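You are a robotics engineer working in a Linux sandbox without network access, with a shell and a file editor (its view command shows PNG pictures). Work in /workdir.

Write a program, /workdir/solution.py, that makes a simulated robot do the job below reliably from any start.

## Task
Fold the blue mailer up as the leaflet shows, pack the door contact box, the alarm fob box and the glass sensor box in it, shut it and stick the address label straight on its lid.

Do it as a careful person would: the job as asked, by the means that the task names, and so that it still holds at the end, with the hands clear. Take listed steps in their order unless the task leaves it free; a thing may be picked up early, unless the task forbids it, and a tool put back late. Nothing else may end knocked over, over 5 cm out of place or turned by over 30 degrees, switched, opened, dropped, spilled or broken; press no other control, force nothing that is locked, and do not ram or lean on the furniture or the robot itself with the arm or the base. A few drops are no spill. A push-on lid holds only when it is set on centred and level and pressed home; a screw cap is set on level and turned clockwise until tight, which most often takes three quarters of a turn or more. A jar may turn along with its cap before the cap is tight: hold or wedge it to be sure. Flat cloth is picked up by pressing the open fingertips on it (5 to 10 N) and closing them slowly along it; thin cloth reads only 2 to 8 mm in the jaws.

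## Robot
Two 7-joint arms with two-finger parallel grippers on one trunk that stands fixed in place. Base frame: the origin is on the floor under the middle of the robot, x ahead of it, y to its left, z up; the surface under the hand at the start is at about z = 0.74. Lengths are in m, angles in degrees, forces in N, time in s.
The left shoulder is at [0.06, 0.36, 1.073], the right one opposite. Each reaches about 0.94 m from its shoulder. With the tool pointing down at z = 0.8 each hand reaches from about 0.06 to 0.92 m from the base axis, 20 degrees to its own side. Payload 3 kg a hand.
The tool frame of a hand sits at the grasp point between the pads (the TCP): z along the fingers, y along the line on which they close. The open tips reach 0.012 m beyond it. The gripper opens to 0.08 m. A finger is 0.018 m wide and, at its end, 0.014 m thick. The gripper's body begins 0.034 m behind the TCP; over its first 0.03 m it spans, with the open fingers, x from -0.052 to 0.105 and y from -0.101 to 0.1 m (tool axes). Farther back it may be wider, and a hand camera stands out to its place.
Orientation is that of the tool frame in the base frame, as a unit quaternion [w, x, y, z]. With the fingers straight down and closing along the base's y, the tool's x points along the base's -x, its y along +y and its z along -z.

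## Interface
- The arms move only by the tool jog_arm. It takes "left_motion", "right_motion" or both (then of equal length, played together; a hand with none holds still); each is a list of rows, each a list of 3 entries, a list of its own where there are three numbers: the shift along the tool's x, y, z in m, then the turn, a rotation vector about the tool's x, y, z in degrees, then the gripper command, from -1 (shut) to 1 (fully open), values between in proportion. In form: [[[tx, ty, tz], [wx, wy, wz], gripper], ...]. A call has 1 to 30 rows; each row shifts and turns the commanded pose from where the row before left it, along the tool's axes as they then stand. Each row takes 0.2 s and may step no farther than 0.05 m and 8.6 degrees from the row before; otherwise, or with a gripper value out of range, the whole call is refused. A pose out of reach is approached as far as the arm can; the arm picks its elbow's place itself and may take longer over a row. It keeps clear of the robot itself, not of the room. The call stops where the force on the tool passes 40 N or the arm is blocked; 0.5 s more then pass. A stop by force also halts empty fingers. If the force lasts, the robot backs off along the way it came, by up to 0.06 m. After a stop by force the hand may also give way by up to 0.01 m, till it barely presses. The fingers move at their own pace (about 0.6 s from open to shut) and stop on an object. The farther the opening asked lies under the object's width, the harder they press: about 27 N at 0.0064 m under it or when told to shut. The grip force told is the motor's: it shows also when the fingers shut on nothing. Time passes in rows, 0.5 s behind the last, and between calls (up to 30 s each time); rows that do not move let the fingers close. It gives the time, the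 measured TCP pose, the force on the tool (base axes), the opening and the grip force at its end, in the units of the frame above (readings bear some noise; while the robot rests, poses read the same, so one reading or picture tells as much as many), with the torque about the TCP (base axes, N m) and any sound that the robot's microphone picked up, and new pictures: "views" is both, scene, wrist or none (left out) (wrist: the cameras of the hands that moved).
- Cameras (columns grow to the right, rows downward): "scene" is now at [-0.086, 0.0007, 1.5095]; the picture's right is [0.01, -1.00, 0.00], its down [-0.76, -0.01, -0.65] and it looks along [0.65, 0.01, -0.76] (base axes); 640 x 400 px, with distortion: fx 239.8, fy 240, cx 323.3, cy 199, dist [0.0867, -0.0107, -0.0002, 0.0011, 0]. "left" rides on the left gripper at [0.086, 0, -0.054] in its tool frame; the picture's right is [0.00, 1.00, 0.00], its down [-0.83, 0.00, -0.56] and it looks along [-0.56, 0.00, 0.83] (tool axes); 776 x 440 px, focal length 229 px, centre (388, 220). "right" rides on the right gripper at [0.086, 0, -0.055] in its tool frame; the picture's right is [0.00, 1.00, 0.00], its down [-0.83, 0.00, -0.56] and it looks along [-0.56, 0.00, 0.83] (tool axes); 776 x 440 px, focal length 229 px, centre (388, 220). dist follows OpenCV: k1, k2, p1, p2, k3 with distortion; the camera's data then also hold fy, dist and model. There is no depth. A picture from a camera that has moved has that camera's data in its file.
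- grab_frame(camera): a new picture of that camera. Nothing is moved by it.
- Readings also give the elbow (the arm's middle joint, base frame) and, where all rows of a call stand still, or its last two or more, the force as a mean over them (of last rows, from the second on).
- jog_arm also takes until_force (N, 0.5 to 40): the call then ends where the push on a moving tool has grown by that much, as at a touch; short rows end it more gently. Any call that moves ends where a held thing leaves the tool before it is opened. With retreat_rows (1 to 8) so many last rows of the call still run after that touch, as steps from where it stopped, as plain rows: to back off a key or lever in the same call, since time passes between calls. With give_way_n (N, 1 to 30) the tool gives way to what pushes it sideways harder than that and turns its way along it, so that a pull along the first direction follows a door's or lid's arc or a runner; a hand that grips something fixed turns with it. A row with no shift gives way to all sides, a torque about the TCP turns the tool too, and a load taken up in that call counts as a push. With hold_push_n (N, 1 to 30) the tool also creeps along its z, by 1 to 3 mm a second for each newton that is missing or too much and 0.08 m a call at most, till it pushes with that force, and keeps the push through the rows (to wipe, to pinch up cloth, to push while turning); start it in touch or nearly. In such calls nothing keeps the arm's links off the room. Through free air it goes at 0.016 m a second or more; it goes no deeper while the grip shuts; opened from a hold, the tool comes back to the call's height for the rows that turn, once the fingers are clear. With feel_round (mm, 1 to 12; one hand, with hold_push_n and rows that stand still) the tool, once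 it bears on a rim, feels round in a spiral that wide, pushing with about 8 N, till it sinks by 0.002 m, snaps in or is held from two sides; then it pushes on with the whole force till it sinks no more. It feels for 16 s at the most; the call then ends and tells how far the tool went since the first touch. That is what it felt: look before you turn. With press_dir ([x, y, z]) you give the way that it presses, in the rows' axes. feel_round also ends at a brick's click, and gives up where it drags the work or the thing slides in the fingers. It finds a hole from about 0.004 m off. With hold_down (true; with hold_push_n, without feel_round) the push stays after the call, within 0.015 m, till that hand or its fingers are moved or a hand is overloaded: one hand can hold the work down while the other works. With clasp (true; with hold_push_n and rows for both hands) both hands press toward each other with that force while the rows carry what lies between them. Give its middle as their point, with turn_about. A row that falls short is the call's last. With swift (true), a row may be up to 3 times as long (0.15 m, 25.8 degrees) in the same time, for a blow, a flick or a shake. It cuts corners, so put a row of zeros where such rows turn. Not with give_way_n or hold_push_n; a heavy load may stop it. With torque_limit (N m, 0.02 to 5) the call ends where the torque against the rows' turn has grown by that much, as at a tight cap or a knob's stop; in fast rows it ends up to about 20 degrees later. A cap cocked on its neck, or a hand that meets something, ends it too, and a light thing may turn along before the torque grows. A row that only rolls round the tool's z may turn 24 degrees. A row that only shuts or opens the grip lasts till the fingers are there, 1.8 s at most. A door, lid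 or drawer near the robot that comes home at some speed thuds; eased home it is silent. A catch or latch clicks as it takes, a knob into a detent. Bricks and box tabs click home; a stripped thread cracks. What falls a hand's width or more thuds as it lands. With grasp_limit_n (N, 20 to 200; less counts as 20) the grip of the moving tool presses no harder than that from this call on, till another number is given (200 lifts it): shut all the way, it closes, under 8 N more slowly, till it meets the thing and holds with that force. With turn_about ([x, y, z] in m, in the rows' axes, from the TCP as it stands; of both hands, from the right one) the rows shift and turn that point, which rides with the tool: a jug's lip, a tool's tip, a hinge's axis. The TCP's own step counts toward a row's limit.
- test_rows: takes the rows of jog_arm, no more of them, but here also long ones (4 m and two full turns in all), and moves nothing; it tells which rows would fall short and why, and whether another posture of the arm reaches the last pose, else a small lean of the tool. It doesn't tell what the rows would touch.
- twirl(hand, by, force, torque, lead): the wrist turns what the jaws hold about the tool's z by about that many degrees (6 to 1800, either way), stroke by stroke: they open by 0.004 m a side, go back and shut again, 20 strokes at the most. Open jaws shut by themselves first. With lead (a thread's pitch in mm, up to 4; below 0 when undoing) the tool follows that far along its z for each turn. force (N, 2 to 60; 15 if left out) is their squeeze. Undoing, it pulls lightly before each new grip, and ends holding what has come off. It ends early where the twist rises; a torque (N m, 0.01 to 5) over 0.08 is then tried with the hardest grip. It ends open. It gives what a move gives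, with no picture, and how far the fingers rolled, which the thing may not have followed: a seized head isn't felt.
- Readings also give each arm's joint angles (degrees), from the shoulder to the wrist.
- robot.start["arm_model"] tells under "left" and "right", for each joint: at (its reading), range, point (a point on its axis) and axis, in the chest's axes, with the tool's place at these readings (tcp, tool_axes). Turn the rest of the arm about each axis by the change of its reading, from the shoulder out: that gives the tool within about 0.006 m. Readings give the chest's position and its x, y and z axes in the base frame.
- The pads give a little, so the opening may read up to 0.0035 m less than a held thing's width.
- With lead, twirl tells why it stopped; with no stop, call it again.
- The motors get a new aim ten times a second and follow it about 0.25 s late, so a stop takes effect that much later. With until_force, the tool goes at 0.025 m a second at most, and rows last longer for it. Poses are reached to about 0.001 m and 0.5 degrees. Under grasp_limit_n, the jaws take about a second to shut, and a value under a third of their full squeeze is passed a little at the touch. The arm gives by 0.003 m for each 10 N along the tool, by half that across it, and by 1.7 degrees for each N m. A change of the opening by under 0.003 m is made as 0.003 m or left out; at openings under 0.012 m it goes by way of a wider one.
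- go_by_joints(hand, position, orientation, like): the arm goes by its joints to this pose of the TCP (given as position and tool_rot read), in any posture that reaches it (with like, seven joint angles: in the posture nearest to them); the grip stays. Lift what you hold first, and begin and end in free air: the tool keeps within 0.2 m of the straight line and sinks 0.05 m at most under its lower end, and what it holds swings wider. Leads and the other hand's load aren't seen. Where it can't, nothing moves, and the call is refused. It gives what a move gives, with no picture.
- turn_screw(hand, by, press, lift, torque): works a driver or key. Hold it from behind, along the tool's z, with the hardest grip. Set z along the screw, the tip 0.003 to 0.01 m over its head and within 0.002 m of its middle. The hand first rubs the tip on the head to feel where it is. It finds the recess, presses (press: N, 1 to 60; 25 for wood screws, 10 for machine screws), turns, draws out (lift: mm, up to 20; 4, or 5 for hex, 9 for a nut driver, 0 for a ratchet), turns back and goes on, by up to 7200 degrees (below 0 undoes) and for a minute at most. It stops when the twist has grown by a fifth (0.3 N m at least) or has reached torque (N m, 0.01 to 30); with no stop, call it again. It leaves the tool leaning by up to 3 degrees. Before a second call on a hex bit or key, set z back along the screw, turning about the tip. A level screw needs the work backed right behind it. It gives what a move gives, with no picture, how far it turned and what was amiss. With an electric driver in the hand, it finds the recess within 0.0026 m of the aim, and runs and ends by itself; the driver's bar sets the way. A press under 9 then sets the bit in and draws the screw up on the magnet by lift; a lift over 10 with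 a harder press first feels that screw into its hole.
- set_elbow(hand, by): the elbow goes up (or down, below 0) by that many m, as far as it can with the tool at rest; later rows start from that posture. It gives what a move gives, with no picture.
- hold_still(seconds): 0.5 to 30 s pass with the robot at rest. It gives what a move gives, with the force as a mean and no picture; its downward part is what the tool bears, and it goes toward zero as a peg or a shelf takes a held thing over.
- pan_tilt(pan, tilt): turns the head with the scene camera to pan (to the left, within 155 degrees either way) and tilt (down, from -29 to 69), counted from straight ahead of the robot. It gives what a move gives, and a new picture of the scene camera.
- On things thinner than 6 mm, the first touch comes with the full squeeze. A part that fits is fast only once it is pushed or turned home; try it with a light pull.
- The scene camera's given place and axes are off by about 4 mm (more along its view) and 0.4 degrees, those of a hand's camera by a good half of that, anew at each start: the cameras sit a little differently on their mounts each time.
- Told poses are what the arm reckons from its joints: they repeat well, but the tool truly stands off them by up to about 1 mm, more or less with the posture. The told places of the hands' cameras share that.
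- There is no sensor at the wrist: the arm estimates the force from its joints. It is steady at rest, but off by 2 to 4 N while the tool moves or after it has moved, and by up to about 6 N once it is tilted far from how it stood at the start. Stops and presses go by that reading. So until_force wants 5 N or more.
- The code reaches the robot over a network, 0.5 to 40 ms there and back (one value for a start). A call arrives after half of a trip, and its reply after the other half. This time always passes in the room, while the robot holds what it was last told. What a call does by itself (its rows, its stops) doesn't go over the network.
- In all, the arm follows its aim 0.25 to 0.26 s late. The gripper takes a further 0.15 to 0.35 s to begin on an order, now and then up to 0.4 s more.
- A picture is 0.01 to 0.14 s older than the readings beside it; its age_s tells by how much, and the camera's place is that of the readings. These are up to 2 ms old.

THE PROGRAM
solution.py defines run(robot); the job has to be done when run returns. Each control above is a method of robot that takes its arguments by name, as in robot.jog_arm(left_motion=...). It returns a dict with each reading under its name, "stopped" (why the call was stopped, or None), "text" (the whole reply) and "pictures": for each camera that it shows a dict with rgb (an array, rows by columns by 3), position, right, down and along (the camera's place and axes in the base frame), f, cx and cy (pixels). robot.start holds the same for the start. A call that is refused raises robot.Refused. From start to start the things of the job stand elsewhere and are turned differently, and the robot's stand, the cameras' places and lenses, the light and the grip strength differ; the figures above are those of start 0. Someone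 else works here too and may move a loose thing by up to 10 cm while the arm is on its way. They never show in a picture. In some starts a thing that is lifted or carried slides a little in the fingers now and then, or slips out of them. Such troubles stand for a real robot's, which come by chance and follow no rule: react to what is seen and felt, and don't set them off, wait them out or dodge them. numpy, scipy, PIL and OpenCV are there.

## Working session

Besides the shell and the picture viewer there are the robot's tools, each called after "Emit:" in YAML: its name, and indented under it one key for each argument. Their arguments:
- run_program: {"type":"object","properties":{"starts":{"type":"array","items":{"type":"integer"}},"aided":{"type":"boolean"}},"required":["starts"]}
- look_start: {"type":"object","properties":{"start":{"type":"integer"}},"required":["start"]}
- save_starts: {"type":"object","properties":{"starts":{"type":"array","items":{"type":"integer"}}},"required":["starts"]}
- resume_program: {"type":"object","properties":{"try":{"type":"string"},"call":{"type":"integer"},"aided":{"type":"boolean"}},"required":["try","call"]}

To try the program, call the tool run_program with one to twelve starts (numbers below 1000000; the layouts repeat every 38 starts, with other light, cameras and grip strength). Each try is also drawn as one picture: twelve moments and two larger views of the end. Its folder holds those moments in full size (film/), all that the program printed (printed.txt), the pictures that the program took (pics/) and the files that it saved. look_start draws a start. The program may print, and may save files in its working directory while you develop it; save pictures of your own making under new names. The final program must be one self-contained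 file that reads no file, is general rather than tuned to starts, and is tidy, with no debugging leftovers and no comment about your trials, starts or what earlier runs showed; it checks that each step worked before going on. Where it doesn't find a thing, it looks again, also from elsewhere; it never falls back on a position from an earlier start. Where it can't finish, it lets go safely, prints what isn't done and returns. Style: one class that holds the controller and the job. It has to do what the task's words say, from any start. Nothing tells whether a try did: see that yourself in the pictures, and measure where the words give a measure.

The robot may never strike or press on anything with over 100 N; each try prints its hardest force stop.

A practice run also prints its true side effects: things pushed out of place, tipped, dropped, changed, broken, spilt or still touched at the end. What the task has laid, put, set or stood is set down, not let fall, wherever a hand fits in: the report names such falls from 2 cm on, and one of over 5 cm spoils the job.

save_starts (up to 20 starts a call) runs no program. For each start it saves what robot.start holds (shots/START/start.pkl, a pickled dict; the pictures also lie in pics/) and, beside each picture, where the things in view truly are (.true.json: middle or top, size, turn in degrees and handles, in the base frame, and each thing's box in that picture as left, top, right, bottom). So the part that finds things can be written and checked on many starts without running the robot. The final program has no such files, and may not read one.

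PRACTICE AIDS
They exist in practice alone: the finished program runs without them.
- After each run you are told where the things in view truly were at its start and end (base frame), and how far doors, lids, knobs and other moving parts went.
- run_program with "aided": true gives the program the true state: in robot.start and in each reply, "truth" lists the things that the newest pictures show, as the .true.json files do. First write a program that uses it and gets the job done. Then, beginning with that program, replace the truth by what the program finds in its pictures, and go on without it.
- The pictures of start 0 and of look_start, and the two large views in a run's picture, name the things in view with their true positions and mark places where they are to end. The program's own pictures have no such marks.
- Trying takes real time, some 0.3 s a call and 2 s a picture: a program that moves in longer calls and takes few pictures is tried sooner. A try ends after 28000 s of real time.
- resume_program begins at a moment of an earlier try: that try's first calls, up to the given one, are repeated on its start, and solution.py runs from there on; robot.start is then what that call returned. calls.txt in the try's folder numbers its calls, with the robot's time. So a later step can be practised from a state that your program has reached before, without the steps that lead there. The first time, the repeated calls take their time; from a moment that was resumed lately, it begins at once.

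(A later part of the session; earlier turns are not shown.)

```bash
cd /workdir && sed -n 1,520p sol.py
```

```text
"""Folds a roll-end mailer, packs three boxes into it, shuts it and labels it.

Lengths are in mm, angles in degrees. Moves are written in the frame of the thing that is worked on:
the origin on the table under its middle, X to the right, Y away from the robot, Z up. The steps on
the mailer can be mirrored: the "near" hand is the one on the +X side, the "far" hand the other one.
A pose is (x, y, yaw) in the base frame; at a yaw of SQUARE a thing faces the robot.
"""
import contextlib
import itertools
import re

import cv2
import numpy as np
from scipy.spatial.transform import Rotation

HANDS = ("left", "right")
TABLE = 740.0
SQUARE = -90.0
SHOULDERS = {"left": (60, 360, 1073), "right": (60, -360, 1073)}
POSTURE = [20, -10, 0, 135, 15, 50, -85]
# To lean toward its own shoulder a hand needs a twisted wrist, and close to it also a slant to the side: slant: posture
LABEL_POSTURES = {0: [-80, 30, 70, 150, -130, 40, 20], -25: [-80, 30, 70, 150, -130, 40, 20], 38: [0, -5, -20, 150, 70, 55, -25]}
TRIES = 4
TCP, TIP = (0, 0, 0), (0, 0, 12)

# name: (width, length, height, tint, X in the mailer), in the order of packing
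GOODS = {"door contact box": (36, 85, 18, "white", 49),
         "alarm fob box": (44, 70, 17, "black", -45),
         "glass sensor box": (42, 75, 18, "brown", 4)}
TRAY, TRAY_FLOOR = (150, 250, 12), 4
PICKING = (64, 366), (240, 205)  # what the hand's body and its camera sweep around the tray's middle
LABEL, LABEL_HEIGHT = (60, 90), 75
FEEDER, FEEDER_Y = (120, 118), 38
LID_HEIGHT = 71.5
SHUT = {"lid": 90, "flap": 90}

# Creases that the cameras do not see from their usual places, and the shift of the hands that shows them.
VIEWPOINTS = {"lid": (0, 0, -140), "back ear+": (0, -70, -50), "front ear+": (0, 70, -50)}

# A room is the table that card and hands sweep, as (X from, X to, Y from, Y to), with the depth needed behind
# the mailer's middle, the place that suits the arms best and how far off it will do.
LEFT_ROOM = [(-272, 254, -120, 90)], 170, (470, -10), (45, 110)
LID_ROOM = LEFT_ROOM[0] + [(-240, 205, 90, 265)], 330, (470, -10), (45, 110)
RIGHT_ROOM = [(-100, 370, -125, 75), (-100, 275, 75, 280)], 170, (465, 80), (30, 60)
BOX_ROOM = [(-95, 150, -65, 150), (-148, 148, 58, 105)], 170, (465, 80), (50, 110)
NEAREST = 442  # nearer to the robot than this x, the wrists have too little room for the ears


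# ---------------------------------------------------------------------- geometry

def vec(*values):
    return np.array(values, float)


def turn(axis, angle):
    return cv2.Rodrigues(vec(*axis) * np.radians(angle))[0]


def rx(angle):
    return turn((1, 0, 0), angle)


def ry(angle):
    return turn((0, 1, 0), angle)


def rz(angle):
    return turn((0, 0, 1), angle)


def cos(angle):
    return np.cos(np.radians(angle))


def sin(angle):
    return np.sin(np.radians(angle))


def sweep(start, end, step):
    """The values after start up to end, at most step apart."""
    return np.linspace(start, end, int(np.ceil(abs(end - start) / step)) + 1)[1:]


def placed(pose, points):
    """Points of a thing's frame in the base frame."""
    return np.asarray(points, float) @ rz(pose[2]).T + (pose[0], pose[1], TABLE)


def local(pose, points):
    return (np.asarray(points, float) - (pose[0], pose[1], TABLE)) @ rz(pose[2])


def rectangle(width, length, z=0.0, y=0.0):
    return vec((1, -1, 0), (1, 1, 0), (-1, 1, 0), (-1, -1, 0)) * (width / 2, length / 2, 0) + (0, y, z)


def cuboid(width, length, bottom, top):
    low, high = rectangle(width, length, bottom), rectangle(width, length, top)
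    return [high] + [vec(low[i - 1], low[i], high[i], high[i - 1]) for i in range(4)]


def border(width, length):
    corners = rectangle(width, length)
    return np.linspace(corners, np.roll(corners, 1, 0), 30).reshape(-1, 3)


def distance_to(points, pose, area):
    """How far the nearest point lies outside an area (X from, X to, Y from, Y to) of a frame; below 0 inside it."""
    points = local(pose, points)[..., :2]
    beyond = np.maximum(area[::2] - points, points - area[1::2])
    return (np.linalg.norm(np.maximum(beyond, 0), axis=-1) + np.minimum(beyond.max(-1), 0)).min(-1)


# Fingers down. ACROSS closes along X with the camera in front; ALONG closes along Y with the camera
# at +X, ALONG_FAR with the camera at -X.
ACROSS = vec((0, -1, 0), (-1, 0, 0), (0, 0, -1))
ALONG, ALONG_FAR = rz(90) @ ACROSS, rz(-90) @ ACROSS


def in_tray(name):
    width, length, height, *_ = GOODS[name]
    return cuboid(width, length, TRAY_FLOOR, TRAY_FLOOR + height)


def mirrored(outline):
    return [(-x, y) for x, y in outline[::-1]]


def blank_panels():
    """name: (parent, point on the crease, axis of the crease, outline), all on the flat blank."""
    def whole(half):
        return half + mirrored(half)

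    panels = {
        "base": (None, None, None, whole([(93.2, -59), (93.2, 59)])),
        "front": ("base", (0, -59), (-1, 0), whole([(4, -119), (9, -123), (11, -129), (90, -129), (90, -59)])),
        "back": ("base", (0, 59), (1, 0), whole([(90, 59), (90, 130)])),
        "lid": ("back", (0, 130), (1, 0), whole([(82.5, 130), (82.5, 244.6)])),
        "flap": ("lid", (0, 244.6), (1, 0), whole([(77.5, 244.6), (77.5, 292), (75, 301), (68, 308), (58, 310.5)])),
    }
    ear = [(90, 62), (141, 62.5), (145, 66), (145, 112), (120, 126), (90, 128)]
    wing = [(82, 134), (95, 136), (108, 142), (120, 151), (132, 164), (144.5, 182), (144.5, 217), (82, 239)]
    for side, sign in (("+", 1), ("-", -1)):
        for name, parent, x, outline in (
                ("outer", "base", 93.2, [(93.2, -60), (164.3, -60), (164.3, 60), (93.2, 60)]),
                ("top", "outer" + side, 164.3, [(164.3, -56), (171.1, -56), (171.1, 56), (164.3, 56)]),
                ("inner", "top" + side, 171.1, [(171.1, -56), (241, -53), (241, 53), (171.1, 56)]),
                ("front ear", "front", 89.9, [(x, -y) for x, y in ear[::-1]]),
                ("back ear", "back", 89.9, ear),
                ("wing", "lid", 82, wing)):
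            panels[name + side] = (parent, (sign * x, 0), (0, -sign), outline if sign > 0 else mirrored(outline))
    return panels


PANELS = blank_panels()
CREASES = list(PANELS)[1:]


def folded(angles, name):
    """Rotation and shift that carry a point of a panel from the flat blank to the folded mailer."""
    parent, point, axis, _ = PANELS[name]
    if parent is None:
        return np.eye(3), np.zeros(3)
    rot, shift = folded(angles, parent)
    hinge, pivot = turn((*axis, 0), angles.get(name, 0)), vec(*point, 1.5)
    return rot @ hinge, rot @ (pivot - hinge @ pivot) + shift


def on_panel(angles, name, x, y, z=0):
    """Where a point of the flat blank goes; z = 0 is the outside of the card, z = 3 its inside."""
    rot, shift = folded(angles, name)
    return rot @ vec(x, y, z) + shift


def mailer_faces(angles):
    faces = []
    for name, (_, _, _, outline) in PANELS.items():
        rot, shift = folded(angles, name)
        outside = vec(*outline) @ rot.T[:2] + shift
        faces += [outside + 3 * rot[:, 2], outside[::-1]]
    return faces


# ---------------------------------------------------------------------- pictures
# A shape is a list of faces, each counter-clockwise as seen from outside. A view is a dict with the
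# camera's data, the picture (1 is the grey of the table) and the mask of what the robot hides in it.

def ramp(value, low, high):
    return np.clip((value - low) / (high - low), 0, 1)


def tinted(view, tint):
    """How much each pixel looks like a tint, from 0 to 1; print on it is filled in."""
    if tint not in view:
        r, g, b = np.moveaxis(view["colour"], 2, 0)
        warmth = (g - b) / (g + 0.1)
        if tint == "blue":
            like = ramp((b - r) / (b + r + 0.1), 0.08, 0.3)
        elif tint == "yellow":
            like = ramp(warmth, 0.45, 0.6)
        elif tint == "white":
            like = ramp(np.minimum(r, b), 0.6, 1.0) * ramp(warmth, 0.5, 0.3)
        elif tint == "black":
            like = ramp(view["colour"].max(2), 0.65, 0.4) * ramp(b - r, 0.14, 0.07)
        else:
            like = ramp(warmth, 0.08, 0.18) * ramp(warmth, 0.55, 0.38) * ramp(r, 0.4, 0.55)
            like = cv2.morphologyEx(like, cv2.MORPH_OPEN, np.ones((3, 3)))
        size = 1 if tint == "blue" else 7
        view[tint] = cv2.morphologyEx(like, cv2.MORPH_CLOSE, np.ones((size, size))).astype(np.float32)
    return view[tint]


def project(view, points):
    seen = (points - view["position"]) @ view["axes"].T
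    return seen[..., :2] / np.maximum(seen[..., 2:], 15) * view["f"] + view["centre"]


def corrected(view, error):
    """The view with its camera shifted and turned by its mount's error."""
    return {**view, "position": view["position"] + error[:3] @ view["axes"], "axes": turn(error[3:], 1) @ view["axes"]}


def sample(image, pixels, outside=0):
    return cv2.remap(image, pixels.astype(np.float32), None, cv2.INTER_LINEAR, borderValue=outside)


def cover(view, polygons):
    mask = np.zeros_like(view["hidden"])
    for polygon in polygons:
        cv2.fillPoly(mask, [np.int32(np.round(polygon * 8))], 1, shift=3)
    return mask


def silhouette(view, faces):
    """Points on the outline of a shape in a view, as weights of its corners, and the outward normals there."""
    polygons = [project(view, face) for face in faces]
    corners = np.concatenate(polygons)
    unit, weights, normals, first = np.eye(len(corners)), [], [], 0
    for polygon in polygons:
        if cv2.contourArea(polygon.astype(np.float32), True) < 0:
            for i, (dx, dy) in enumerate(np.roll(polygon, -1, 0) - polygon):
                count = min(int(np.hypot(dx, dy) / 5), 40)
                shares = (np.arange(count)[:, None] + 0.5) / max(count, 1)
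                weights.append((1 - shares) * unit[first + i] + shares * unit[first + (i + 1) % len(polygon)])
                normals += [vec(-dy, dx) / np.hypot(dx, dy)] * count
        first += len(polygon)
    if not normals:
        return unit[:0], np.zeros((0, 2))
    weights, normals = np.concatenate(weights), np.array(normals)
    across = project(view, weights @ np.concatenate(faces))[:, None] + normals[:, None] * vec(-3, 2, 5)[:, None]
    inside, *outside = sample(cover(view, polygons), across).T
    keep = (inside > 0.5) & (sum(outside) < 0.1) & (sample(view["hidden"], across, 1).max(1) < 0.1)
    return weights[keep], normals[keep]


def edges(image, pixels, normals, reach):
    """Where the tint ends along each normal, and whether it clearly does."""
    steps = np.arange(-reach - 3, reach + 4.0)
    profile = sample(image, pixels[:, None] + normals[:, None] * steps[:, None])
    drop = np.stack([profile[:, i:i + 3].mean(1) - profile[:, i + 4:i + 7].mean(1) for i in range(2 * reach + 1)], 1)
    best = np.argmax(drop - 0.2 * np.abs(steps[3:-3]) / reach, 1)
    window = np.take_along_axis(profile, best[:, None] + np.arange(7), 1)
    fall = np.maximum(-np.diff(window), 0) + 1e-6
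    offset = steps[3 + best] + fall @ np.arange(-2.5, 3) / fall.sum(1)
    return pixels + normals * offset[:, None], drop[np.arange(len(best)), best] > 0.45


def fit(views, tint, shape, guess, spread, camera=lambda view, values: view):
    """Fits the outline of shape(values) to the pictures. Gives the values and the share of the outline found."""
    values, weight = vec(*guess), 1 / np.square(vec(*spread, 0.5))
    for reach in (12, 8, 6, 4, 3, 3):
        faces, matches, tried = shape(values), [], 0
        for view in views:
            weights, normals = silhouette(camera(view, values), faces)
            tried += len(normals)
            if len(normals):
                pixels = project(camera(view, values), weights @ np.concatenate(faces))
                targets, clear = edges(tinted(view, tint), pixels, normals, reach)
                matches.append((view, weights[clear], normals[clear], targets[clear]))
        if tried < 15:
            return values, 0.0

        def misses(trial):
            corners = np.concatenate(shape(trial))
            return np.concatenate([np.sum((project(camera(view, trial), weights @ corners) - targets) * normals, 1)
                                   for view, weights, normals, targets in matches])

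        miss = misses(values)
        slopes = [(misses(values + change) - miss) / 0.05 for change in 0.05 * np.eye(len(values))]
        slopes = np.stack(slopes + [np.ones_like(miss)], 1)  # the last one is the blur that widens every outline
        step = np.zeros(len(weight))
        for _ in range(6):
            trusted = slopes.T * 0.5 / (1 + np.square((miss + slopes @ step) / (reach / 4)))
            step = np.linalg.solve(trusted @ slopes + np.diag(weight), weight * vec(*(guess - values), 0) - trusted @ miss)
        values += step[:-1]
    return values, np.sum(np.abs(miss + slopes @ step) < 1.5) / tried


def search(views, tint, faces, guess, reach, turns, cell):
    """The pose within reach and turns of a guess at which the tint lies inside a shape's outline and not outside it."""
    count, yaws = int(reach / cell), np.arange(-turns, turns + 1, 5.0)
    score = np.zeros((len(yaws), 2 * count + 1, 2 * count + 1), np.float32)
    for view in views:
        wide = {**view, "f": view["f"] * 0.7, "hidden": np.zeros_like(view["hidden"])}
        shape = [placed(guess, face) for face in faces]
        weights, normals = silhouette(wide, shape)
        points = weights @ np.concatenate(shape)
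        low = np.flatnonzero(points[:, 2] < TABLE + 110)
        if len(low) == 0:
            continue
        low = low[::len(low) // 120 + 1]
        points, normals = points[low], normals[low]
        slope = np.stack([project(wide, points + axis) - project(wide, points) for axis in np.eye(3)[:2]], 1)
        outward = np.einsum("nij,nj->ni", slope, normals)
        outward *= 2 * cell / np.linalg.norm(outward, axis=1, keepdims=True)
        middles, heights = points[:, :2] - guess[:2], np.round(points[:, 2] / cell) * cell
        border = int(np.linalg.norm(middles, axis=1).max() / cell) + 4
        line = np.arange(-count - border, count + border + 1) * cell
        x, y = np.meshgrid(guess[0] + line, guess[1] + line, indexing="ij")
        evidence = (2 * tinted(view, tint) - 1) * (1 - view["hidden"])
        layers = {z: sample(evidence, project(view, np.stack([x, y, np.full_like(x, z)], -1))) for z in set(heights)}
        for total, yaw in zip(score, yaws):
            for sign in (1, -1):
                cells = np.round((middles - sign * outward) @ rz(yaw)[:2, :2].T / cell).astype(int) + border
                for (i, j), z in zip(cells, heights):
                    total += sign * layers[z][i:i + 2 * count + 1, j:j + 2 * count + 1]
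    k, i, j = np.unravel_index(np.argmax(score), score.shape)
    return guess + vec((i - count) * cell, (j - count) * cell, yaws[k])


def locate(views, tint, faces, guess, reach, turns, cell):
    """The pose of a rigid thing, or None if the pictures do not show it."""
    rough = search(views, tint, faces, guess, reach, turns, cell)
    pose, found = fit(views, tint, lambda values: [placed(values, face) for face in faces], rough, (20, 20, 10))
    return pose if found > 0.55 else None


def overlap(views, faces):
    """How many more blue pixels than others a shape covers."""
    return sum(np.vdot(cover(view, [project(view, face) for face in faces]),
                       (2 * tinted(view, "blue") - 1) * (1 - view["hidden"])) for view in views)


def table_edge(views, pose):
    """How near to the robot the table reaches in front of a pose: beyond it there is neither grey nor blue."""
    x, y = np.meshgrid(np.arange(pose[0], 200, -4), pose[1] + np.arange(-250, 251, 10), indexing="ij")
    seen = table = 0
    for view in views:
        pixels = project(view, np.stack([x, y, np.full_like(x, TABLE)], -1))
        r, _, b = np.moveaxis(sample(view["colour"], pixels), 2, 0)
        visible = sample(view["hidden"], pixels, 1) < 0.5
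        seen, table = seen + visible.sum(1), table + (visible & (b > 0.5) & (r < 1.15 * b)).sum(1)
    return x[np.argmax(np.append(table[:-1] <= 0.5 * seen[:-1], True)), 0]


def hand_parts(gap):
    """The corners of the fingers and the body of a hand, then of its camera and wrist, in the tool frame."""
    finger = [(-1, 13), (15, 13), (28, -36), (-1, -36)]
    blocks = [((-56, 30), (-103, 103), (-100, -33)), ((30, 120), (-25, 25), (-100, -45)), ((-55, 55), (-55, 55), (-300, -100))]
    return ([vec(*[(x, sign * (gap / 2 + y), z) for x in (-11, 11) for y, z in finger]) for sign in (1, -1)]
            + [vec(*itertools.product(*block)) for block in blocks])


class Trouble(Exception):
    """A step did not work."""


class Packer:
    def __init__(self, robot):
        self.robot = robot
        self.now = dict(robot.start)
        self.aim = {hand: self.pose(hand) for hand in HANDS}
        self.gap = {hand: self.now[hand + "_width"] * 1000 for hand in HANDS}
        self.mount_error = {hand: np.zeros(6) for hand in HANDS}
        self.colour_cast = {}
        self.clicks = 0
        self.side, self.slant = 1, 0
        self.frame = self.mailer = vec(500, 0, SQUARE)
        self.angles, self.locked = {}, {}
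        self.pinning, self.way_out = None, []
        self.holding, self.taken_at = None, None
        self.tray = self.feeder = self.free_span = None
        self.views = []

    # ------------------------------------------------------------------ controller

    def call(self, control, **arguments):
        try:
            reply = getattr(self.robot, control)(**arguments)
        except self.robot.Refused as refusal:
            self.aim = {hand: self.pose(hand) for hand in HANDS}
            raise Trouble(str(refusal)) from refusal
        self.now.update(reply)
        self.clicks += sum(line.count("click") for line in reply["text"].splitlines() if line.startswith("heard"))
        return reply

    def pose(self, hand):
        w, x, y, z = self.now[hand + "_tool_rot"]
        return vec(*self.now[hand + "_position"]) * 1000, Rotation.from_quat([x, y, z, w]).as_matrix()

    @property
    def near(self):
        return "right" if self.side > 0 else "left"

    @property
    def far(self):
        return "left" if self.side > 0 else "right"

    @property
    def free_hands(self):
        return [hand for hand in HANDS if hand not in (self.holding, self.pinning and self.pinning[0])]

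    @property
    def axes(self):
        return rz(self.frame[2]) * (self.side, 1, 1)

    def at(self, point, rot, gap=None, part=TIP):
        """The waypoint that puts a part of the hand (tool frame) on a point."""
        rot = self.axes @ rot
        return placed(self.frame, vec(*point) * (self.side, 1, 1)) - rot @ vec(*part), rot * (1, self.side, 1), gap

    def on(self, angles, panel, point, rot, gap, part=TIP):
        """Like at, with the point and the orientation given for the flat blank and carried along with a panel."""
        return self.at(on_panel(angles, panel, *point), folded(angles, panel)[0] @ rot, gap, part)

    def by(self, hand, *shift, gap=None):
        return self.aim[hand][0] + self.axes @ vec(*shift), self.aim[hand][1], gap

    def where(self, hand, part=TIP):
        position, rot = self.pose(hand)
        return local(self.frame, position + rot @ (vec(*part) * (1, self.side, 1))) * (self.side, 1, 1)

    def force(self, hand):
        return self.axes.T @ vec(*self.now[hand + "_contact_force"])

    def width(self, hand):
        return self.now[hand + "_width"] * 1000

    def path(self, ways, step):
        """Row-sized steps through the waypoints of one or both hands, slowing down before each waypoint."""
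        last = {hand: (*self.aim[hand], self.gap[hand]) for hand in ways}
        steps, heading = {hand: [] for hand in ways}, []
        for index in range(max(map(len, ways.values()))):
            legs, fast, slow = {}, 1.0, 1.0
            for hand, way in ways.items():
                (p0, r0, g0), (p1, r1, g1) = last[hand], way[min(index, len(way) - 1)]
                twist = Rotation.from_matrix(r0.T @ r1).as_rotvec(degrees=True)
                last[hand] = (p1, r1, g0 if g1 is None else g1)
                legs[hand] = (p0, r0, g0, twist)
                length, angle = np.linalg.norm(p1 - p0), np.linalg.norm(twist)
                fast, slow = max(fast, length / step, angle / 8), max(slow, length / 5, angle / 4)
            rest = [0.0]
            while rest[-1] < 1 - 1e-6:
                rest.append(rest[-1] + min(1 / fast, max(1 / slow, 0.7 * rest[-1])))
            heading += [index] * (len(rest) - 1)
            for hand, (p0, r0, g0, twist) in legs.items():
                p1, _, g1 = last[hand]
                for share in 1 - vec(*rest[-2::-1]) / rest[-1]:
                    steps[hand].append((p0 + (p1 - p0) * share, r0 @ turn(twist, share), g0 + (g1 - g0) * share))
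        return steps, heading

    def rows(self, hand, steps):
        """The rows of jog_arm for these steps; the hand's aim becomes the last of them."""
        rows = []
        for position, rot, gap in steps:
            p0, r0 = self.aim[hand]
            rows.append([(r0.T @ (position - p0) / 1000).tolist(),
                         Rotation.from_matrix(r0.T @ rot).as_rotvec(degrees=True).tolist(),
                         float(np.clip(gap / 40 - 1, -1, 1))])
            self.aim[hand], self.gap[hand] = (position, rot), gap
        return rows

    def move(self, near=None, far=None, step=40.0, **options):
        """Moves through waypoints (position, rotation, gap). True if until_force ended the move."""
        ways = {hand: way if isinstance(way, list) else [way]
                for hand, way in ((self.near, near), (self.far, far)) if way is not None}
        steps, heading = self.path(ways, step)
        for first in range(0, len(heading), 30):
            motions = {hand + "_motion": self.rows(hand, steps[hand][first:first + 30]) for hand in ways}
            reply = self.call("jog_arm", **motions, **options)
            stopped = reply["stopped"] or ""
            if stopped or "out of reach" in reply["text"]:
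                self.aim.update({hand: self.pose(hand) for hand in ways})
                if "as much as was asked" in stopped:
                    return True
                if "left the tool" not in stopped:
                    raise Trouble(stopped or "a pose is out of reach")
                index = heading[first + int(re.search(r"row (\d+)", stopped)[1]) - 1]
                rest = [ways[hand][min(index, len(ways[hand]) - 1):] if hand in ways else None
                        for hand in (self.near, self.far)]
                return self.move(*rest, step, **options)
        return False

    def go(self, hand, way, **options):
        return self.move(**{"near" if hand == self.near else "far": way}, **options)

    def feel(self, hand, way):
        """Goes slowly along a way that should be free."""
        if self.go(hand, way, step=5, until_force=10):
            raise Trouble("a finger has met something")

    def push(self, hand, newton, direction, shifts, **options):
        """Keeps a push along a direction while the hand makes these shifts."""
        position, rot = self.aim[hand]
        steps = [(position + self.axes @ shift, rot, self.gap[hand]) for shift in np.cumsum(shifts, axis=0)]
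        direction = rot.T @ self.axes @ vec(*direction)
        reply = self.call("jog_arm", **{hand + "_motion": self.rows(hand, steps)}, hold_push_n=newton,
                          press_dir=(direction / np.linalg.norm(direction)).tolist(), **options)
        self.aim[hand] = self.pose(hand)
        if reply["stopped"]:
            raise Trouble(reply["stopped"])

    def leave(self, hand, *shift):
        """Backs off into free air, where the measured pose is the commanded one again."""
        self.go(hand, self.by(hand, *shift))
        self.aim[hand] = self.pose(hand)

    def withdraw(self, hand, length):
        position, rot = self.aim[hand]
        self.go(hand, (position - length * rot[:, 2], rot, None))
```

```bash
cd /workdir && sed -n 520,920p sol.py
```

```text
        self.go(hand, (position - length * rot[:, 2], rot, None))

    def grip(self, hand, gap, **options):
        self.go(hand, [self.by(hand, 0, 0, 0, gap=gap)] * 3, **options)

    def wait(self, seconds):
        self.call("hold_still", seconds=seconds)

    def swing_arm(self, hand, waypoint, posture):
        """Goes through free air by the joints, to end in the posture nearest to the given one."""
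        position, rot = waypoint[:2]
        self.call("go_by_joints", hand=hand, position=(position / 1000).tolist(), like=posture,
                  orientation=np.roll(Rotation.from_matrix(rot).as_quat(), 1).tolist())
        self.aim[hand] = self.pose(hand)

    def stretch(self, hand, waypoint):
        """How far the wrist is from the shoulder at a waypoint."""
        return np.linalg.norm(waypoint[0] - 210 * waypoint[1][:, 2] - SHOULDERS[hand])

    def park(self, *hands):
        """Lifts hands to where each looks at the mailer from its own side, and puts their arms in order."""
        ways = {}
        for hand in hands:
            sign = 1 if hand == "right" else -1
            rot = rz(self.mailer[2]) @ ry(25 * sign) @ rz(90 * sign) @ ACROSS
            position = placed(self.mailer, (155 * sign, 0, 310))
            position[0] = max(position[0], 430)
            if np.linalg.norm(position - self.aim[hand][0]) > 30:
                rise = max(0, TABLE + 200 - self.aim[hand][0][2])
                ways[hand] = [self.by(hand, 0, 0, rise), (position, rot, 0 if hand == self.holding else 80)]
        if ways:
            with contextlib.suppress(Trouble):
                self.move(ways.get(self.near), ways.get(self.far))
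        for hand, (_, goal) in ways.items():
            joints = self.now[hand + "_joint angles"]
            if abs(joints[2]) > 25 or abs(joints[4]) > 75 or np.linalg.norm(self.aim[hand][0] - goal[0]) > 5:
                with contextlib.suppress(Trouble):
                    self.swing_arm(hand, goal, POSTURE)

    def pin(self, name, newton, points, rot, gap, part=TIP):
        """The far hand comes down through the points and keeps pressing on the mailer under the last one."""
        if self.pinning == (self.far, name):
            self.bear(newton)
            return
        self.unpin()
        way, before = [self.at(point, rot, gap, part) for point in points], self.mailer
        self.move(far=way[:-1] + [self.at((*points[-1][:2], max(points[-1][2], 85)), rot, gap, part)])
        self.feel(self.far, way[-1])
        self.pinning, self.way_out = (self.far, name), way[-2::-1]
        self.move(far=self.by(self.far, 0, 0, -6), step=1.5)
        self.bear(newton / 2)
        self.bear(newton)
        if self.where(self.far, part)[2] < points[-1][2] - 18:
            raise Trouble("the finger has slipped off the mailer")
        if self.aim[self.near][0][2] > TABLE + 280 and not self.holding:
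            self.look()
        if not self.pinning or np.any(np.abs(self.mailer - before) > (7, 7, 4)):
            raise Trouble("the mailer has moved")

    def bear(self, newton):
        """Sets the force of the pinning hand. A leaning hand gives most along its fingers, so it creeps half that way."""
        fingers = self.axes.T @ self.aim[self.far][1][:, 2]
        self.push(self.far, newton, fingers + (0, 0, -1), np.zeros((6, 3)), hold_down=True)

    def unpin(self):
        if self.pinning:
            (hand, _), self.pinning = self.pinning, None
            self.leave(hand, 0, 0, 28)
            self.go(hand, self.way_out)
            self.park(hand)

    def back_off(self):
        """Lets go of the mailer and takes the hands out of the way; a box or the label stays in the hand."""
        for hand in HANDS:
            if self.pinning is None or hand != self.pinning[0]:
                self.aim[hand] = self.pose(hand)
                if self.aim[hand][0][2] < TABLE + 280:
                    with contextlib.suppress(Trouble):
                        if hand != self.holding:
                            self.grip(hand, min(self.width(hand) + 12, 80), grasp_limit_n=200)
                        self.withdraw(hand, 70)
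                    self.aim[hand] = self.pose(hand)
                self.park(hand)
        self.unpin()

    # ------------------------------------------------------------------ looking

    def view(self, hand):
        picture = self.call("grab_frame", camera=hand)["pictures"][hand]
        rgb = picture["rgb"].astype(np.float32)
        view = corrected({"hand": hand, "hidden": np.zeros(rgb.shape[:2], np.float32),
                          "position": vec(*picture["position"]) * 1000, "f": picture["f"],
                          "axes": vec(picture["right"], picture["down"], picture["along"]),
                          "centre": vec(picture["cx"], picture["cy"]) - 0.5}, self.mount_error[hand])
        parts = []
        for other in HANDS:
            position, rot = self.pose(other)
            parts += [position + part @ rot.T for part in hand_parts(self.width(other))[:3 if other == hand else 5]]
        parts = [project(view, part) for part in parts if (part.mean(0) - view["position"]) @ view["axes"][2] > 0]
        view["hidden"] = cover(view, [cv2.convexHull(part.astype(np.float32)) for part in parts])
        # Most of what is grey is the table: it shows the brightness and, in a camera's first picture, its colour cast.
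        balanced = rgb / self.colour_cast.get(hand, 1)
        grey = (balanced.min(2) > 0.75 * balanced.max(2)) & (rgb.max(2) > 70) & (view["hidden"] == 0)
        table = np.median(rgb[grey] if grey.any() else rgb[:, 0], 0)
        self.colour_cast.setdefault(hand, table)
        view["colour"] = rgb / table
        return view

    def survey(self):
        """Finds the flat blank, the tray and the label feeder. The blank also shows how the cameras sit on the hands."""
        blank, views = mailer_faces({}), []
        for x, y in ((500, 0), (440, 100), (560, -100)):
            self.frame = vec(x, y, SQUARE)
            self.move(self.at((170, 0, 310), ACROSS, 80), self.at((-170, 0, 310), ACROSS, 80))
            views = [self.view(hand) for hand in HANDS]
            pose = locate(views, "blue", blank, self.frame, 260, 70, 6)
            if pose is not None:
                break
        else:
            raise Trouble("the mailer is not in sight")
        self.mailer = pose
        self.park(*HANDS)
        both = views + [self.view(hand) for hand in HANDS]
        values, found = fit(both, "blue", lambda values: [placed(values, face) for face in blank],
                            [*pose] + [0] * 12, [10, 10, 5] + [2.5, 2.5, 3, 0.25, 0.25, 0.25] * 2,
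                            lambda view, values: corrected(view, values[3:].reshape(2, 6)[HANDS.index(view["hand"])]))
        if found < 0.7:
            raise Trouble("the mailer has moved")
        self.mount_error = {hand: self.mount_error[hand] + error for hand, error in zip(HANDS, values[3:].reshape(2, 6))}
        self.frame = self.mailer = values[:3]
        self.free_span = table_edge(both[2:], self.mailer), placed(self.mailer, np.concatenate(blank))[:, 0].max()
        self.tray = self.find("left", "the tray", "yellow", [rectangle(*TRAY)], vec(530, 400, SQUARE), 250, 90, 5, views[:1])
        label = self.find("right", "the label", "white", [rectangle(*LABEL, LABEL_HEIGHT)], vec(530, -360, SQUARE),
                          220, 60, 3, views[1:])
        self.feeder = vec(*placed(label, (0, FEEDER_Y, 0))[:2], label[2])
        self.park(*HANDS)

    def find(self, hand, name, tint, faces, guess, reach, turns, cell, views=()):
        """The pose of a thing near a guess. If the views do not show it, the hand looks from several places."""
        pose = locate(views, tint, faces, guess, reach, turns, cell) if views else None
        for shift in ((0, 0), (-90, 60), (-90, -60), (60, 0)):
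            if pose is None:
                self.go(hand, (placed((*guess[:2], 0), (*shift, 310)), rz(SQUARE) @ ACROSS, 80))
                pose = locate([self.view(hand)], tint, faces, guess, reach, turns, cell)
        if pose is None:
            raise Trouble(name + " is not in sight")
        return pose

    def look(self, expected=None):
        """Finds the mailer and the angles of its creases, of which some are expected to have changed."""
        shift = VIEWPOINTS.get(next(iter(expected or {}), None))
        expected = {self.named(name): angle for name, angle in (expected or {}).items()}

        def shape(pose, angles):
            return [placed(pose, face) for face in mailer_faces({**angles, **self.locked})]

        def refined(pose, angles):
            values, found = fit(views, "blue", lambda values: shape(values[:3], dict(zip(angles, values[3:]))),
                                [*pose, *angles.values()], [15, 15, 8] + [4] * len(angles))
            pose, angles = values[:3], dict(zip(angles, values[3:]))
            return overlap(views, shape(pose, angles)), pose, angles, found

        def explained(angles, unsure):
            rough = search(views, "blue", mailer_faces({**angles, **self.locked}), self.mailer, reach, reach // 26 * 5, 5)
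            _, pose, angles, _ = best = max((refined(pose, angles) for pose in (self.mailer, rough)), key=lambda fit: fit[0])
            scanned = dict(angles)
            for name in unsure:
                scores = {angle: overlap(views, shape(pose, {**scanned, name: angle})) - 4 * abs(angle - scanned[name])
                          for angle in scanned[name] + np.arange(-120, 121, 8) if -70 < angle < 130}
                scanned[name] = max(scores, key=scores.get)
            return best if scanned == angles else refined(pose, scanned)

        for reach, unsure in ((130, expected), (260, [name for name in CREASES if name not in self.locked])):
            self.park(*self.free_hands)
            if shift:
                self.move(*[self.by(hand, *shift) if hand in self.free_hands else None for hand in (self.near, self.far)])
            views = [self.view(hand) for hand in self.free_hands]
            self.park(*self.free_hands)
            known = {**dict.fromkeys(unsure, 0.0), **self.angles}
            score, pose, angles, found = explained({**known, **expected}, unsure)
            if expected:
                unchanged = explained(known, unsure)
                if unchanged[0] > score + 150:
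                    score, pose, angles, found = unchanged
            if found > 0.65:
                self.frame = self.mailer = pose
                self.angles, self.views = angles, views
                return found
            self.unpin()
        raise Trouble("the mailer is not in sight")

    def named(self, name):
        """In the steps, + marks the creases on the near hand's side."""
        return name if self.side > 0 else name.translate(str.maketrans("+-", "-+"))

    def angle(self, name):
        return {**self.angles, **self.locked}.get(self.named(name), 0.0)

    # ------------------------------------------------------------------ folding

    def achieve(self, goal, done, act, expected=None):
        """Acts and looks at the mailer until a goal is reached."""
        for _ in range(TRIES):
            if done():
                return
            try:
                act()
            except Trouble as trouble:
                print(f"Could not {goal} at this try: {trouble}")
                self.back_off()
            self.look(expected)
        if not done():
            raise Trouble("could not " + goal)

    def crease(self, act, least, expected, room=None):
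        """Folds until the first of the expected creases stays at an angle of at least that much."""
        name = next(iter(expected))

        def prepared():
            if room:
                self.make_room(*room)
            act()

        self.achieve("fold the crease " + self.named(name), lambda: self.angle(name) >= least, prepared, expected)

    def make_room(self, areas, depth, best, leeway, at_tray=(TRAY[:2],)):
        """Sees to it that the mailer faces the robot, well on the table and clear of the other things."""
        others = np.concatenate([placed(self.tray, border(*size)) for size in at_tray]
                                + [placed(self.feeder, border(*FEEDER)), placed(self.feeder, border(*LABEL) - (0, FEEDER_Y, 0))])
        first = max(self.free_span[0] + 75, min(NEAREST, self.free_span[1] - depth))
        last = max(self.free_span[1] - depth, first)

        def clearance(pose):
            return min(14, *(distance_to(others, pose, area) for area in areas))

        def merit(pose):
            return clearance(pose) - np.sum(np.square((pose[:2] - best) / leeway))

        goal = max((vec(x, y, SQUARE) for x in np.linspace(first, last, 30) for y in range(-250, 251, 5)), key=merit)

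        def in_place():
            return (clearance(self.mailer) > clearance(goal) - 9 and first - 7 < self.mailer[0] < last + 12
                    and np.all(np.abs(self.mailer - goal) < (*leeway, 7)))

        self.achieve("make room", in_place, lambda: self.carry(goal))

    def carry(self, goal):
        """Takes the mailer by its front wall to another place, with the hand that it goes toward.

        The fingers lean as the wall does: a bent crease would flick the mailer over when they let go.
        """
        def holding(*shift, gap=40):
            return self.at(wall + rot @ vec(*shift), rot @ ALONG, gap, TCP)

        self.unpin()
        side, start = self.side, self.mailer
        self.side = 1 if goal[1] < start[1] else -1
        try:
            wall = on_panel({"front": self.angle("front")}, "front", 40, -59 - 54, 1.5)
            rot = rx(np.clip(90 - self.angle("front"), 0, 20))
            self.move([self.at(wall + (60, -15, 170), ALONG, 40, TCP), holding(0, 0, 45)])
            self.feel(self.near, holding(0, 0, 0))
            self.move([holding(0, 0, 0, gap=gap) for gap in (30, 20, 12)])
            self.grip(self.near, 0)
            if not 1 < self.width(self.near) < 6:
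                raise Trouble("the front wall is not between the fingers")
            way = []
            for share in np.linspace(0, 1, 9):
                self.frame = start + (goal - start) * np.minimum(vec(2, 2, 1) * share, 1)
                way.append(holding(0, 0, 2, gap=0))
            self.move(way, step=12)
            self.mailer = goal
            self.move([holding(0, 0, 1, gap=gap) for gap in (0, 5, 5, 9, 13, 17, 22, 28, 34, 40)])
            self.move([holding(0, 0, 60), self.at(wall + (60, -15, 170), ALONG, 40, TCP)])
            self.park(*HANDS)
        finally:
            self.side = side

    def fold(self):
        def ease(side):
            self.side = side
            return min(self.stretch(self.near, self.at((55, -95, 42), rx(32) @ ACROSS)) - 400,
                       805 - self.stretch(self.far, self.at((-45, 18, 3), rx(-35) @ ACROSS))) - 40 * tried.count(side)

        def from_easier_side():
            self.side = max((1, -1), key=ease)
            tried.append(self.side)
            self.raise_front()

        tried = []
        self.crease(from_easier_side, 72, {"front": 86, "front ear+": -10, "front ear-": -10})
        self.side = -1
        self.crease(self.raise_back, 65, {"back": 82, "lid": -18, "wing+": -4, "wing-": -4, "back ear+": -15, "back ear-": -15},
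                    LID_ROOM)
        for self.side, room, wall in ((-1, LEFT_ROOM, 72), (1, RIGHT_ROOM, 88)):
            self.crease(lambda: self.fold_ear("back"), 78, {"back ear+": 88, "back": wall}, room)
            self.crease(lambda: self.fold_ear("front"), 78, {"front ear+": 88, "front": wall}, room)
            self.crease(lambda: self.upright("front"), 76, {"front": 84})
            self.crease(lambda: self.upright("back"), 76, {"back": 84})
            finished = {"outer+": 90, "top+": 80, "inner+": 100, "front ear+": 90, "back ear+": 90, "front": 88, "back": 88}
            self.crease(self.roll_side, 82, finished, room)
            self.locked.update({self.named(name): angle for name, angle in finished.items()})
            self.angles = {name: angle for name, angle in self.angles.items() if name not in self.locked}

    def peel(self, edge, inward, rot, radius, start=(20, 0, 130)):
        """Lifts a flat panel by the friction of a finger's back on its edge."""
        hand, edge, inward = self.near, vec(*edge, 0), vec(*inward, 0)
        toe = (0, 14 * np.sign(rot[:, 1] @ inward), 12)
        self.move([self.at(edge - 5 * inward + above, rot, 0, toe) for above in (start, (0, 0, 40), (0, 0, 4))])
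        self.move(self.by(hand, 0, 0, -9), step=0.5, until_force=5)
        if not self.move([self.by(hand, *(length * inward + (0, 0, 0.5))) for length in (1, 14)], step=1, until_force=6):
            raise Trouble("the finger has missed the edge of the card")
        arc = [1.5 * (inward * sin(a) + (0, 0, cos(a))) for a in np.arange(0, 52, np.degrees(1.5 / radius))]
        self.push(hand, 11, inward, [vec(0, 0, 0)] * 5 + arc[:25])
        self.push(hand, 9, inward, arc[25:])

    def raise_front(self):
        x = 55

        def behind(angle):
            reach = np.interp(angle, [50, 135], [56, 48])
            lean = np.interp(angle, [15, 50, 130, 160], [20, 32, 32, 25])
            return self.at(on_panel({"front": angle}, "front", x, -59 - reach), rx(lean) @ ACROSS, 0, (-9, 0, 12))

        self.pin("base", 25, [(-130, 30, 170), (-45, 18, 100), (-45, 18, 14)], rx(-35) @ ACROSS, 0)
        if self.angle("front") < 14:
            self.peel((x, -129), (0, 1), ALONG, 70, (80, 0, 90))
            self.leave(self.near, 0, -35, 0)
        else:
            self.move(self.at((x + 40, -160, 130), ACROSS, 0))
        self.move([self.at((x, -160, 50), rx(20) @ ACROSS), self.at((x, -145, 14), rx(20) @ ACROSS, 0, (-9, 0, 12))]
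                  + [behind(a) for a in sweep(10, 140, 4)])
        self.move([behind(a) for a in sweep(140, 156, 4)], step=2)
        self.wait(3)
        self.move([behind(a) for a in sweep(156, 70, 6)] + [self.at((x + 40, -130, 110), ACROSS)])
        self.unpin()

    def wing_grip(self, back, lid, wing, gap=0):
        """The near hand on its wing, the fingers slanting 20 degrees toward the back wall."""
        return self.on({"back": back, "lid": lid, "wing+": wing}, "wing+", (132, 211, 1.5), rz(20) @ ry(90) @ ACROSS, gap, TCP)

    def swing(self, *stations):
        """Leads the wing through these angles of back wall, lid and wing."""
        self.move([self.wing_grip(*angles) for start, end in zip(stations, stations[1:])
                   for angles in np.linspace(start, end, 2 + int(np.abs(vec(*end) - start).max() / 3))[1:]])

    def take_wing(self):
        """Pinches the wing, which is first lifted if the lid lies flat. Gives the angles that it is held at."""
        back, lid = self.angle("back"), self.angle("lid")
        if back + lid > 22:
            held = back, lid, np.interp(back + lid, [22, 55], [50, 0])
            position, rot, gap = self.wing_grip(*held, 80)
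            self.move([(position - depth * rot[:, 2], rot, gap) for depth in (80, 0)])
        else:
            held = 0, 0, 60
            self.pin("lid", 25, [(-100, 199, 140), (-62, 199, 70), (-62, 199, 11)], ry(-15) @ ALONG_FAR, 0)
            if self.angle("wing+") < 17:
                self.peel((144.5, 199), (-1, 0), ACROSS, 62)
                self.leave(self.near, 35, 0, 0)
            else:
                self.move(self.at((175, 199, 130), ACROSS))
            rot, pad = ry(-60) @ rz(20) @ ry(90) @ ACROSS, (0, -40, 12)
            under = [self.at(on_panel({"wing+": a}, "wing+", 82 + r, 207), rot, 80, pad)
                     for a, r in zip(np.linspace(17, 60, 12), np.linspace(54, 39, 12))]
            self.move([self.at((165, 207, 40), rot, 80, pad), self.at((152, 207, 14), rot, 80, pad)] + under)
        self.move(self.wing_grip(*held, 12), step=5)
        self.grip(self.near, 0)
        if not 1 < self.width(self.near) < 6:
            raise Trouble("the wing is not between the fingers")
        return held

    def pin_side(self):
        """Pins the mailer on the far side: the end of the flat side wall, or the top of the finished one."""
        if self.named("outer-") in self.locked:
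            self.pin("wall", 26, [(-140, -24, 130), (-91, -24, 80)], ry(-26) @ ALONG_FAR, 32, (9, 0, 12))
        else:
            self.pin("side", 20, [(-225, -13, 200), (-225, -13, 11)], ry(12) @ ALONG_FAR, 50)

    def raise_back(self):
        """Swings the lid up by its wing, and with it the back wall."""
        held = self.take_wing()
        if held[0] < 25:
            self.pin("base", 25, [(-60, 10, 170), (-20, 5, 100), (-20, 5, 14)], rx(-14) @ ACROSS, 0)
            self.swing(held, (30, 0, 48), (55, 0, 35), (30, 0, 40))
            held = 30, 0, 40
        self.pin_side()
        # The lid is bent back before the ears drag on the side walls, so that its crease does not resist as well.
        self.swing(held, (85, 0, 5), (122, -52, -12), (133, -66, -12))
        for back in range(136, 152, 3):
            held = back, np.interp(back, [133, 157], [-66, -50]), -15
            self.move(self.wing_grip(*held), step=2)
            if np.linalg.norm(self.force(self.near)) > 30:
                break
        self.wait(3)
        self.swing(held, (110, -25, -25), (95, 0, -25), (86, -18, -8))
        self.grip(self.near, 40)
        self.withdraw(self.near, 70)

    def ear_finger(self, wall, angle):
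        """The near hand with one finger against the outside of an ear."""
        if wall == "front":
```

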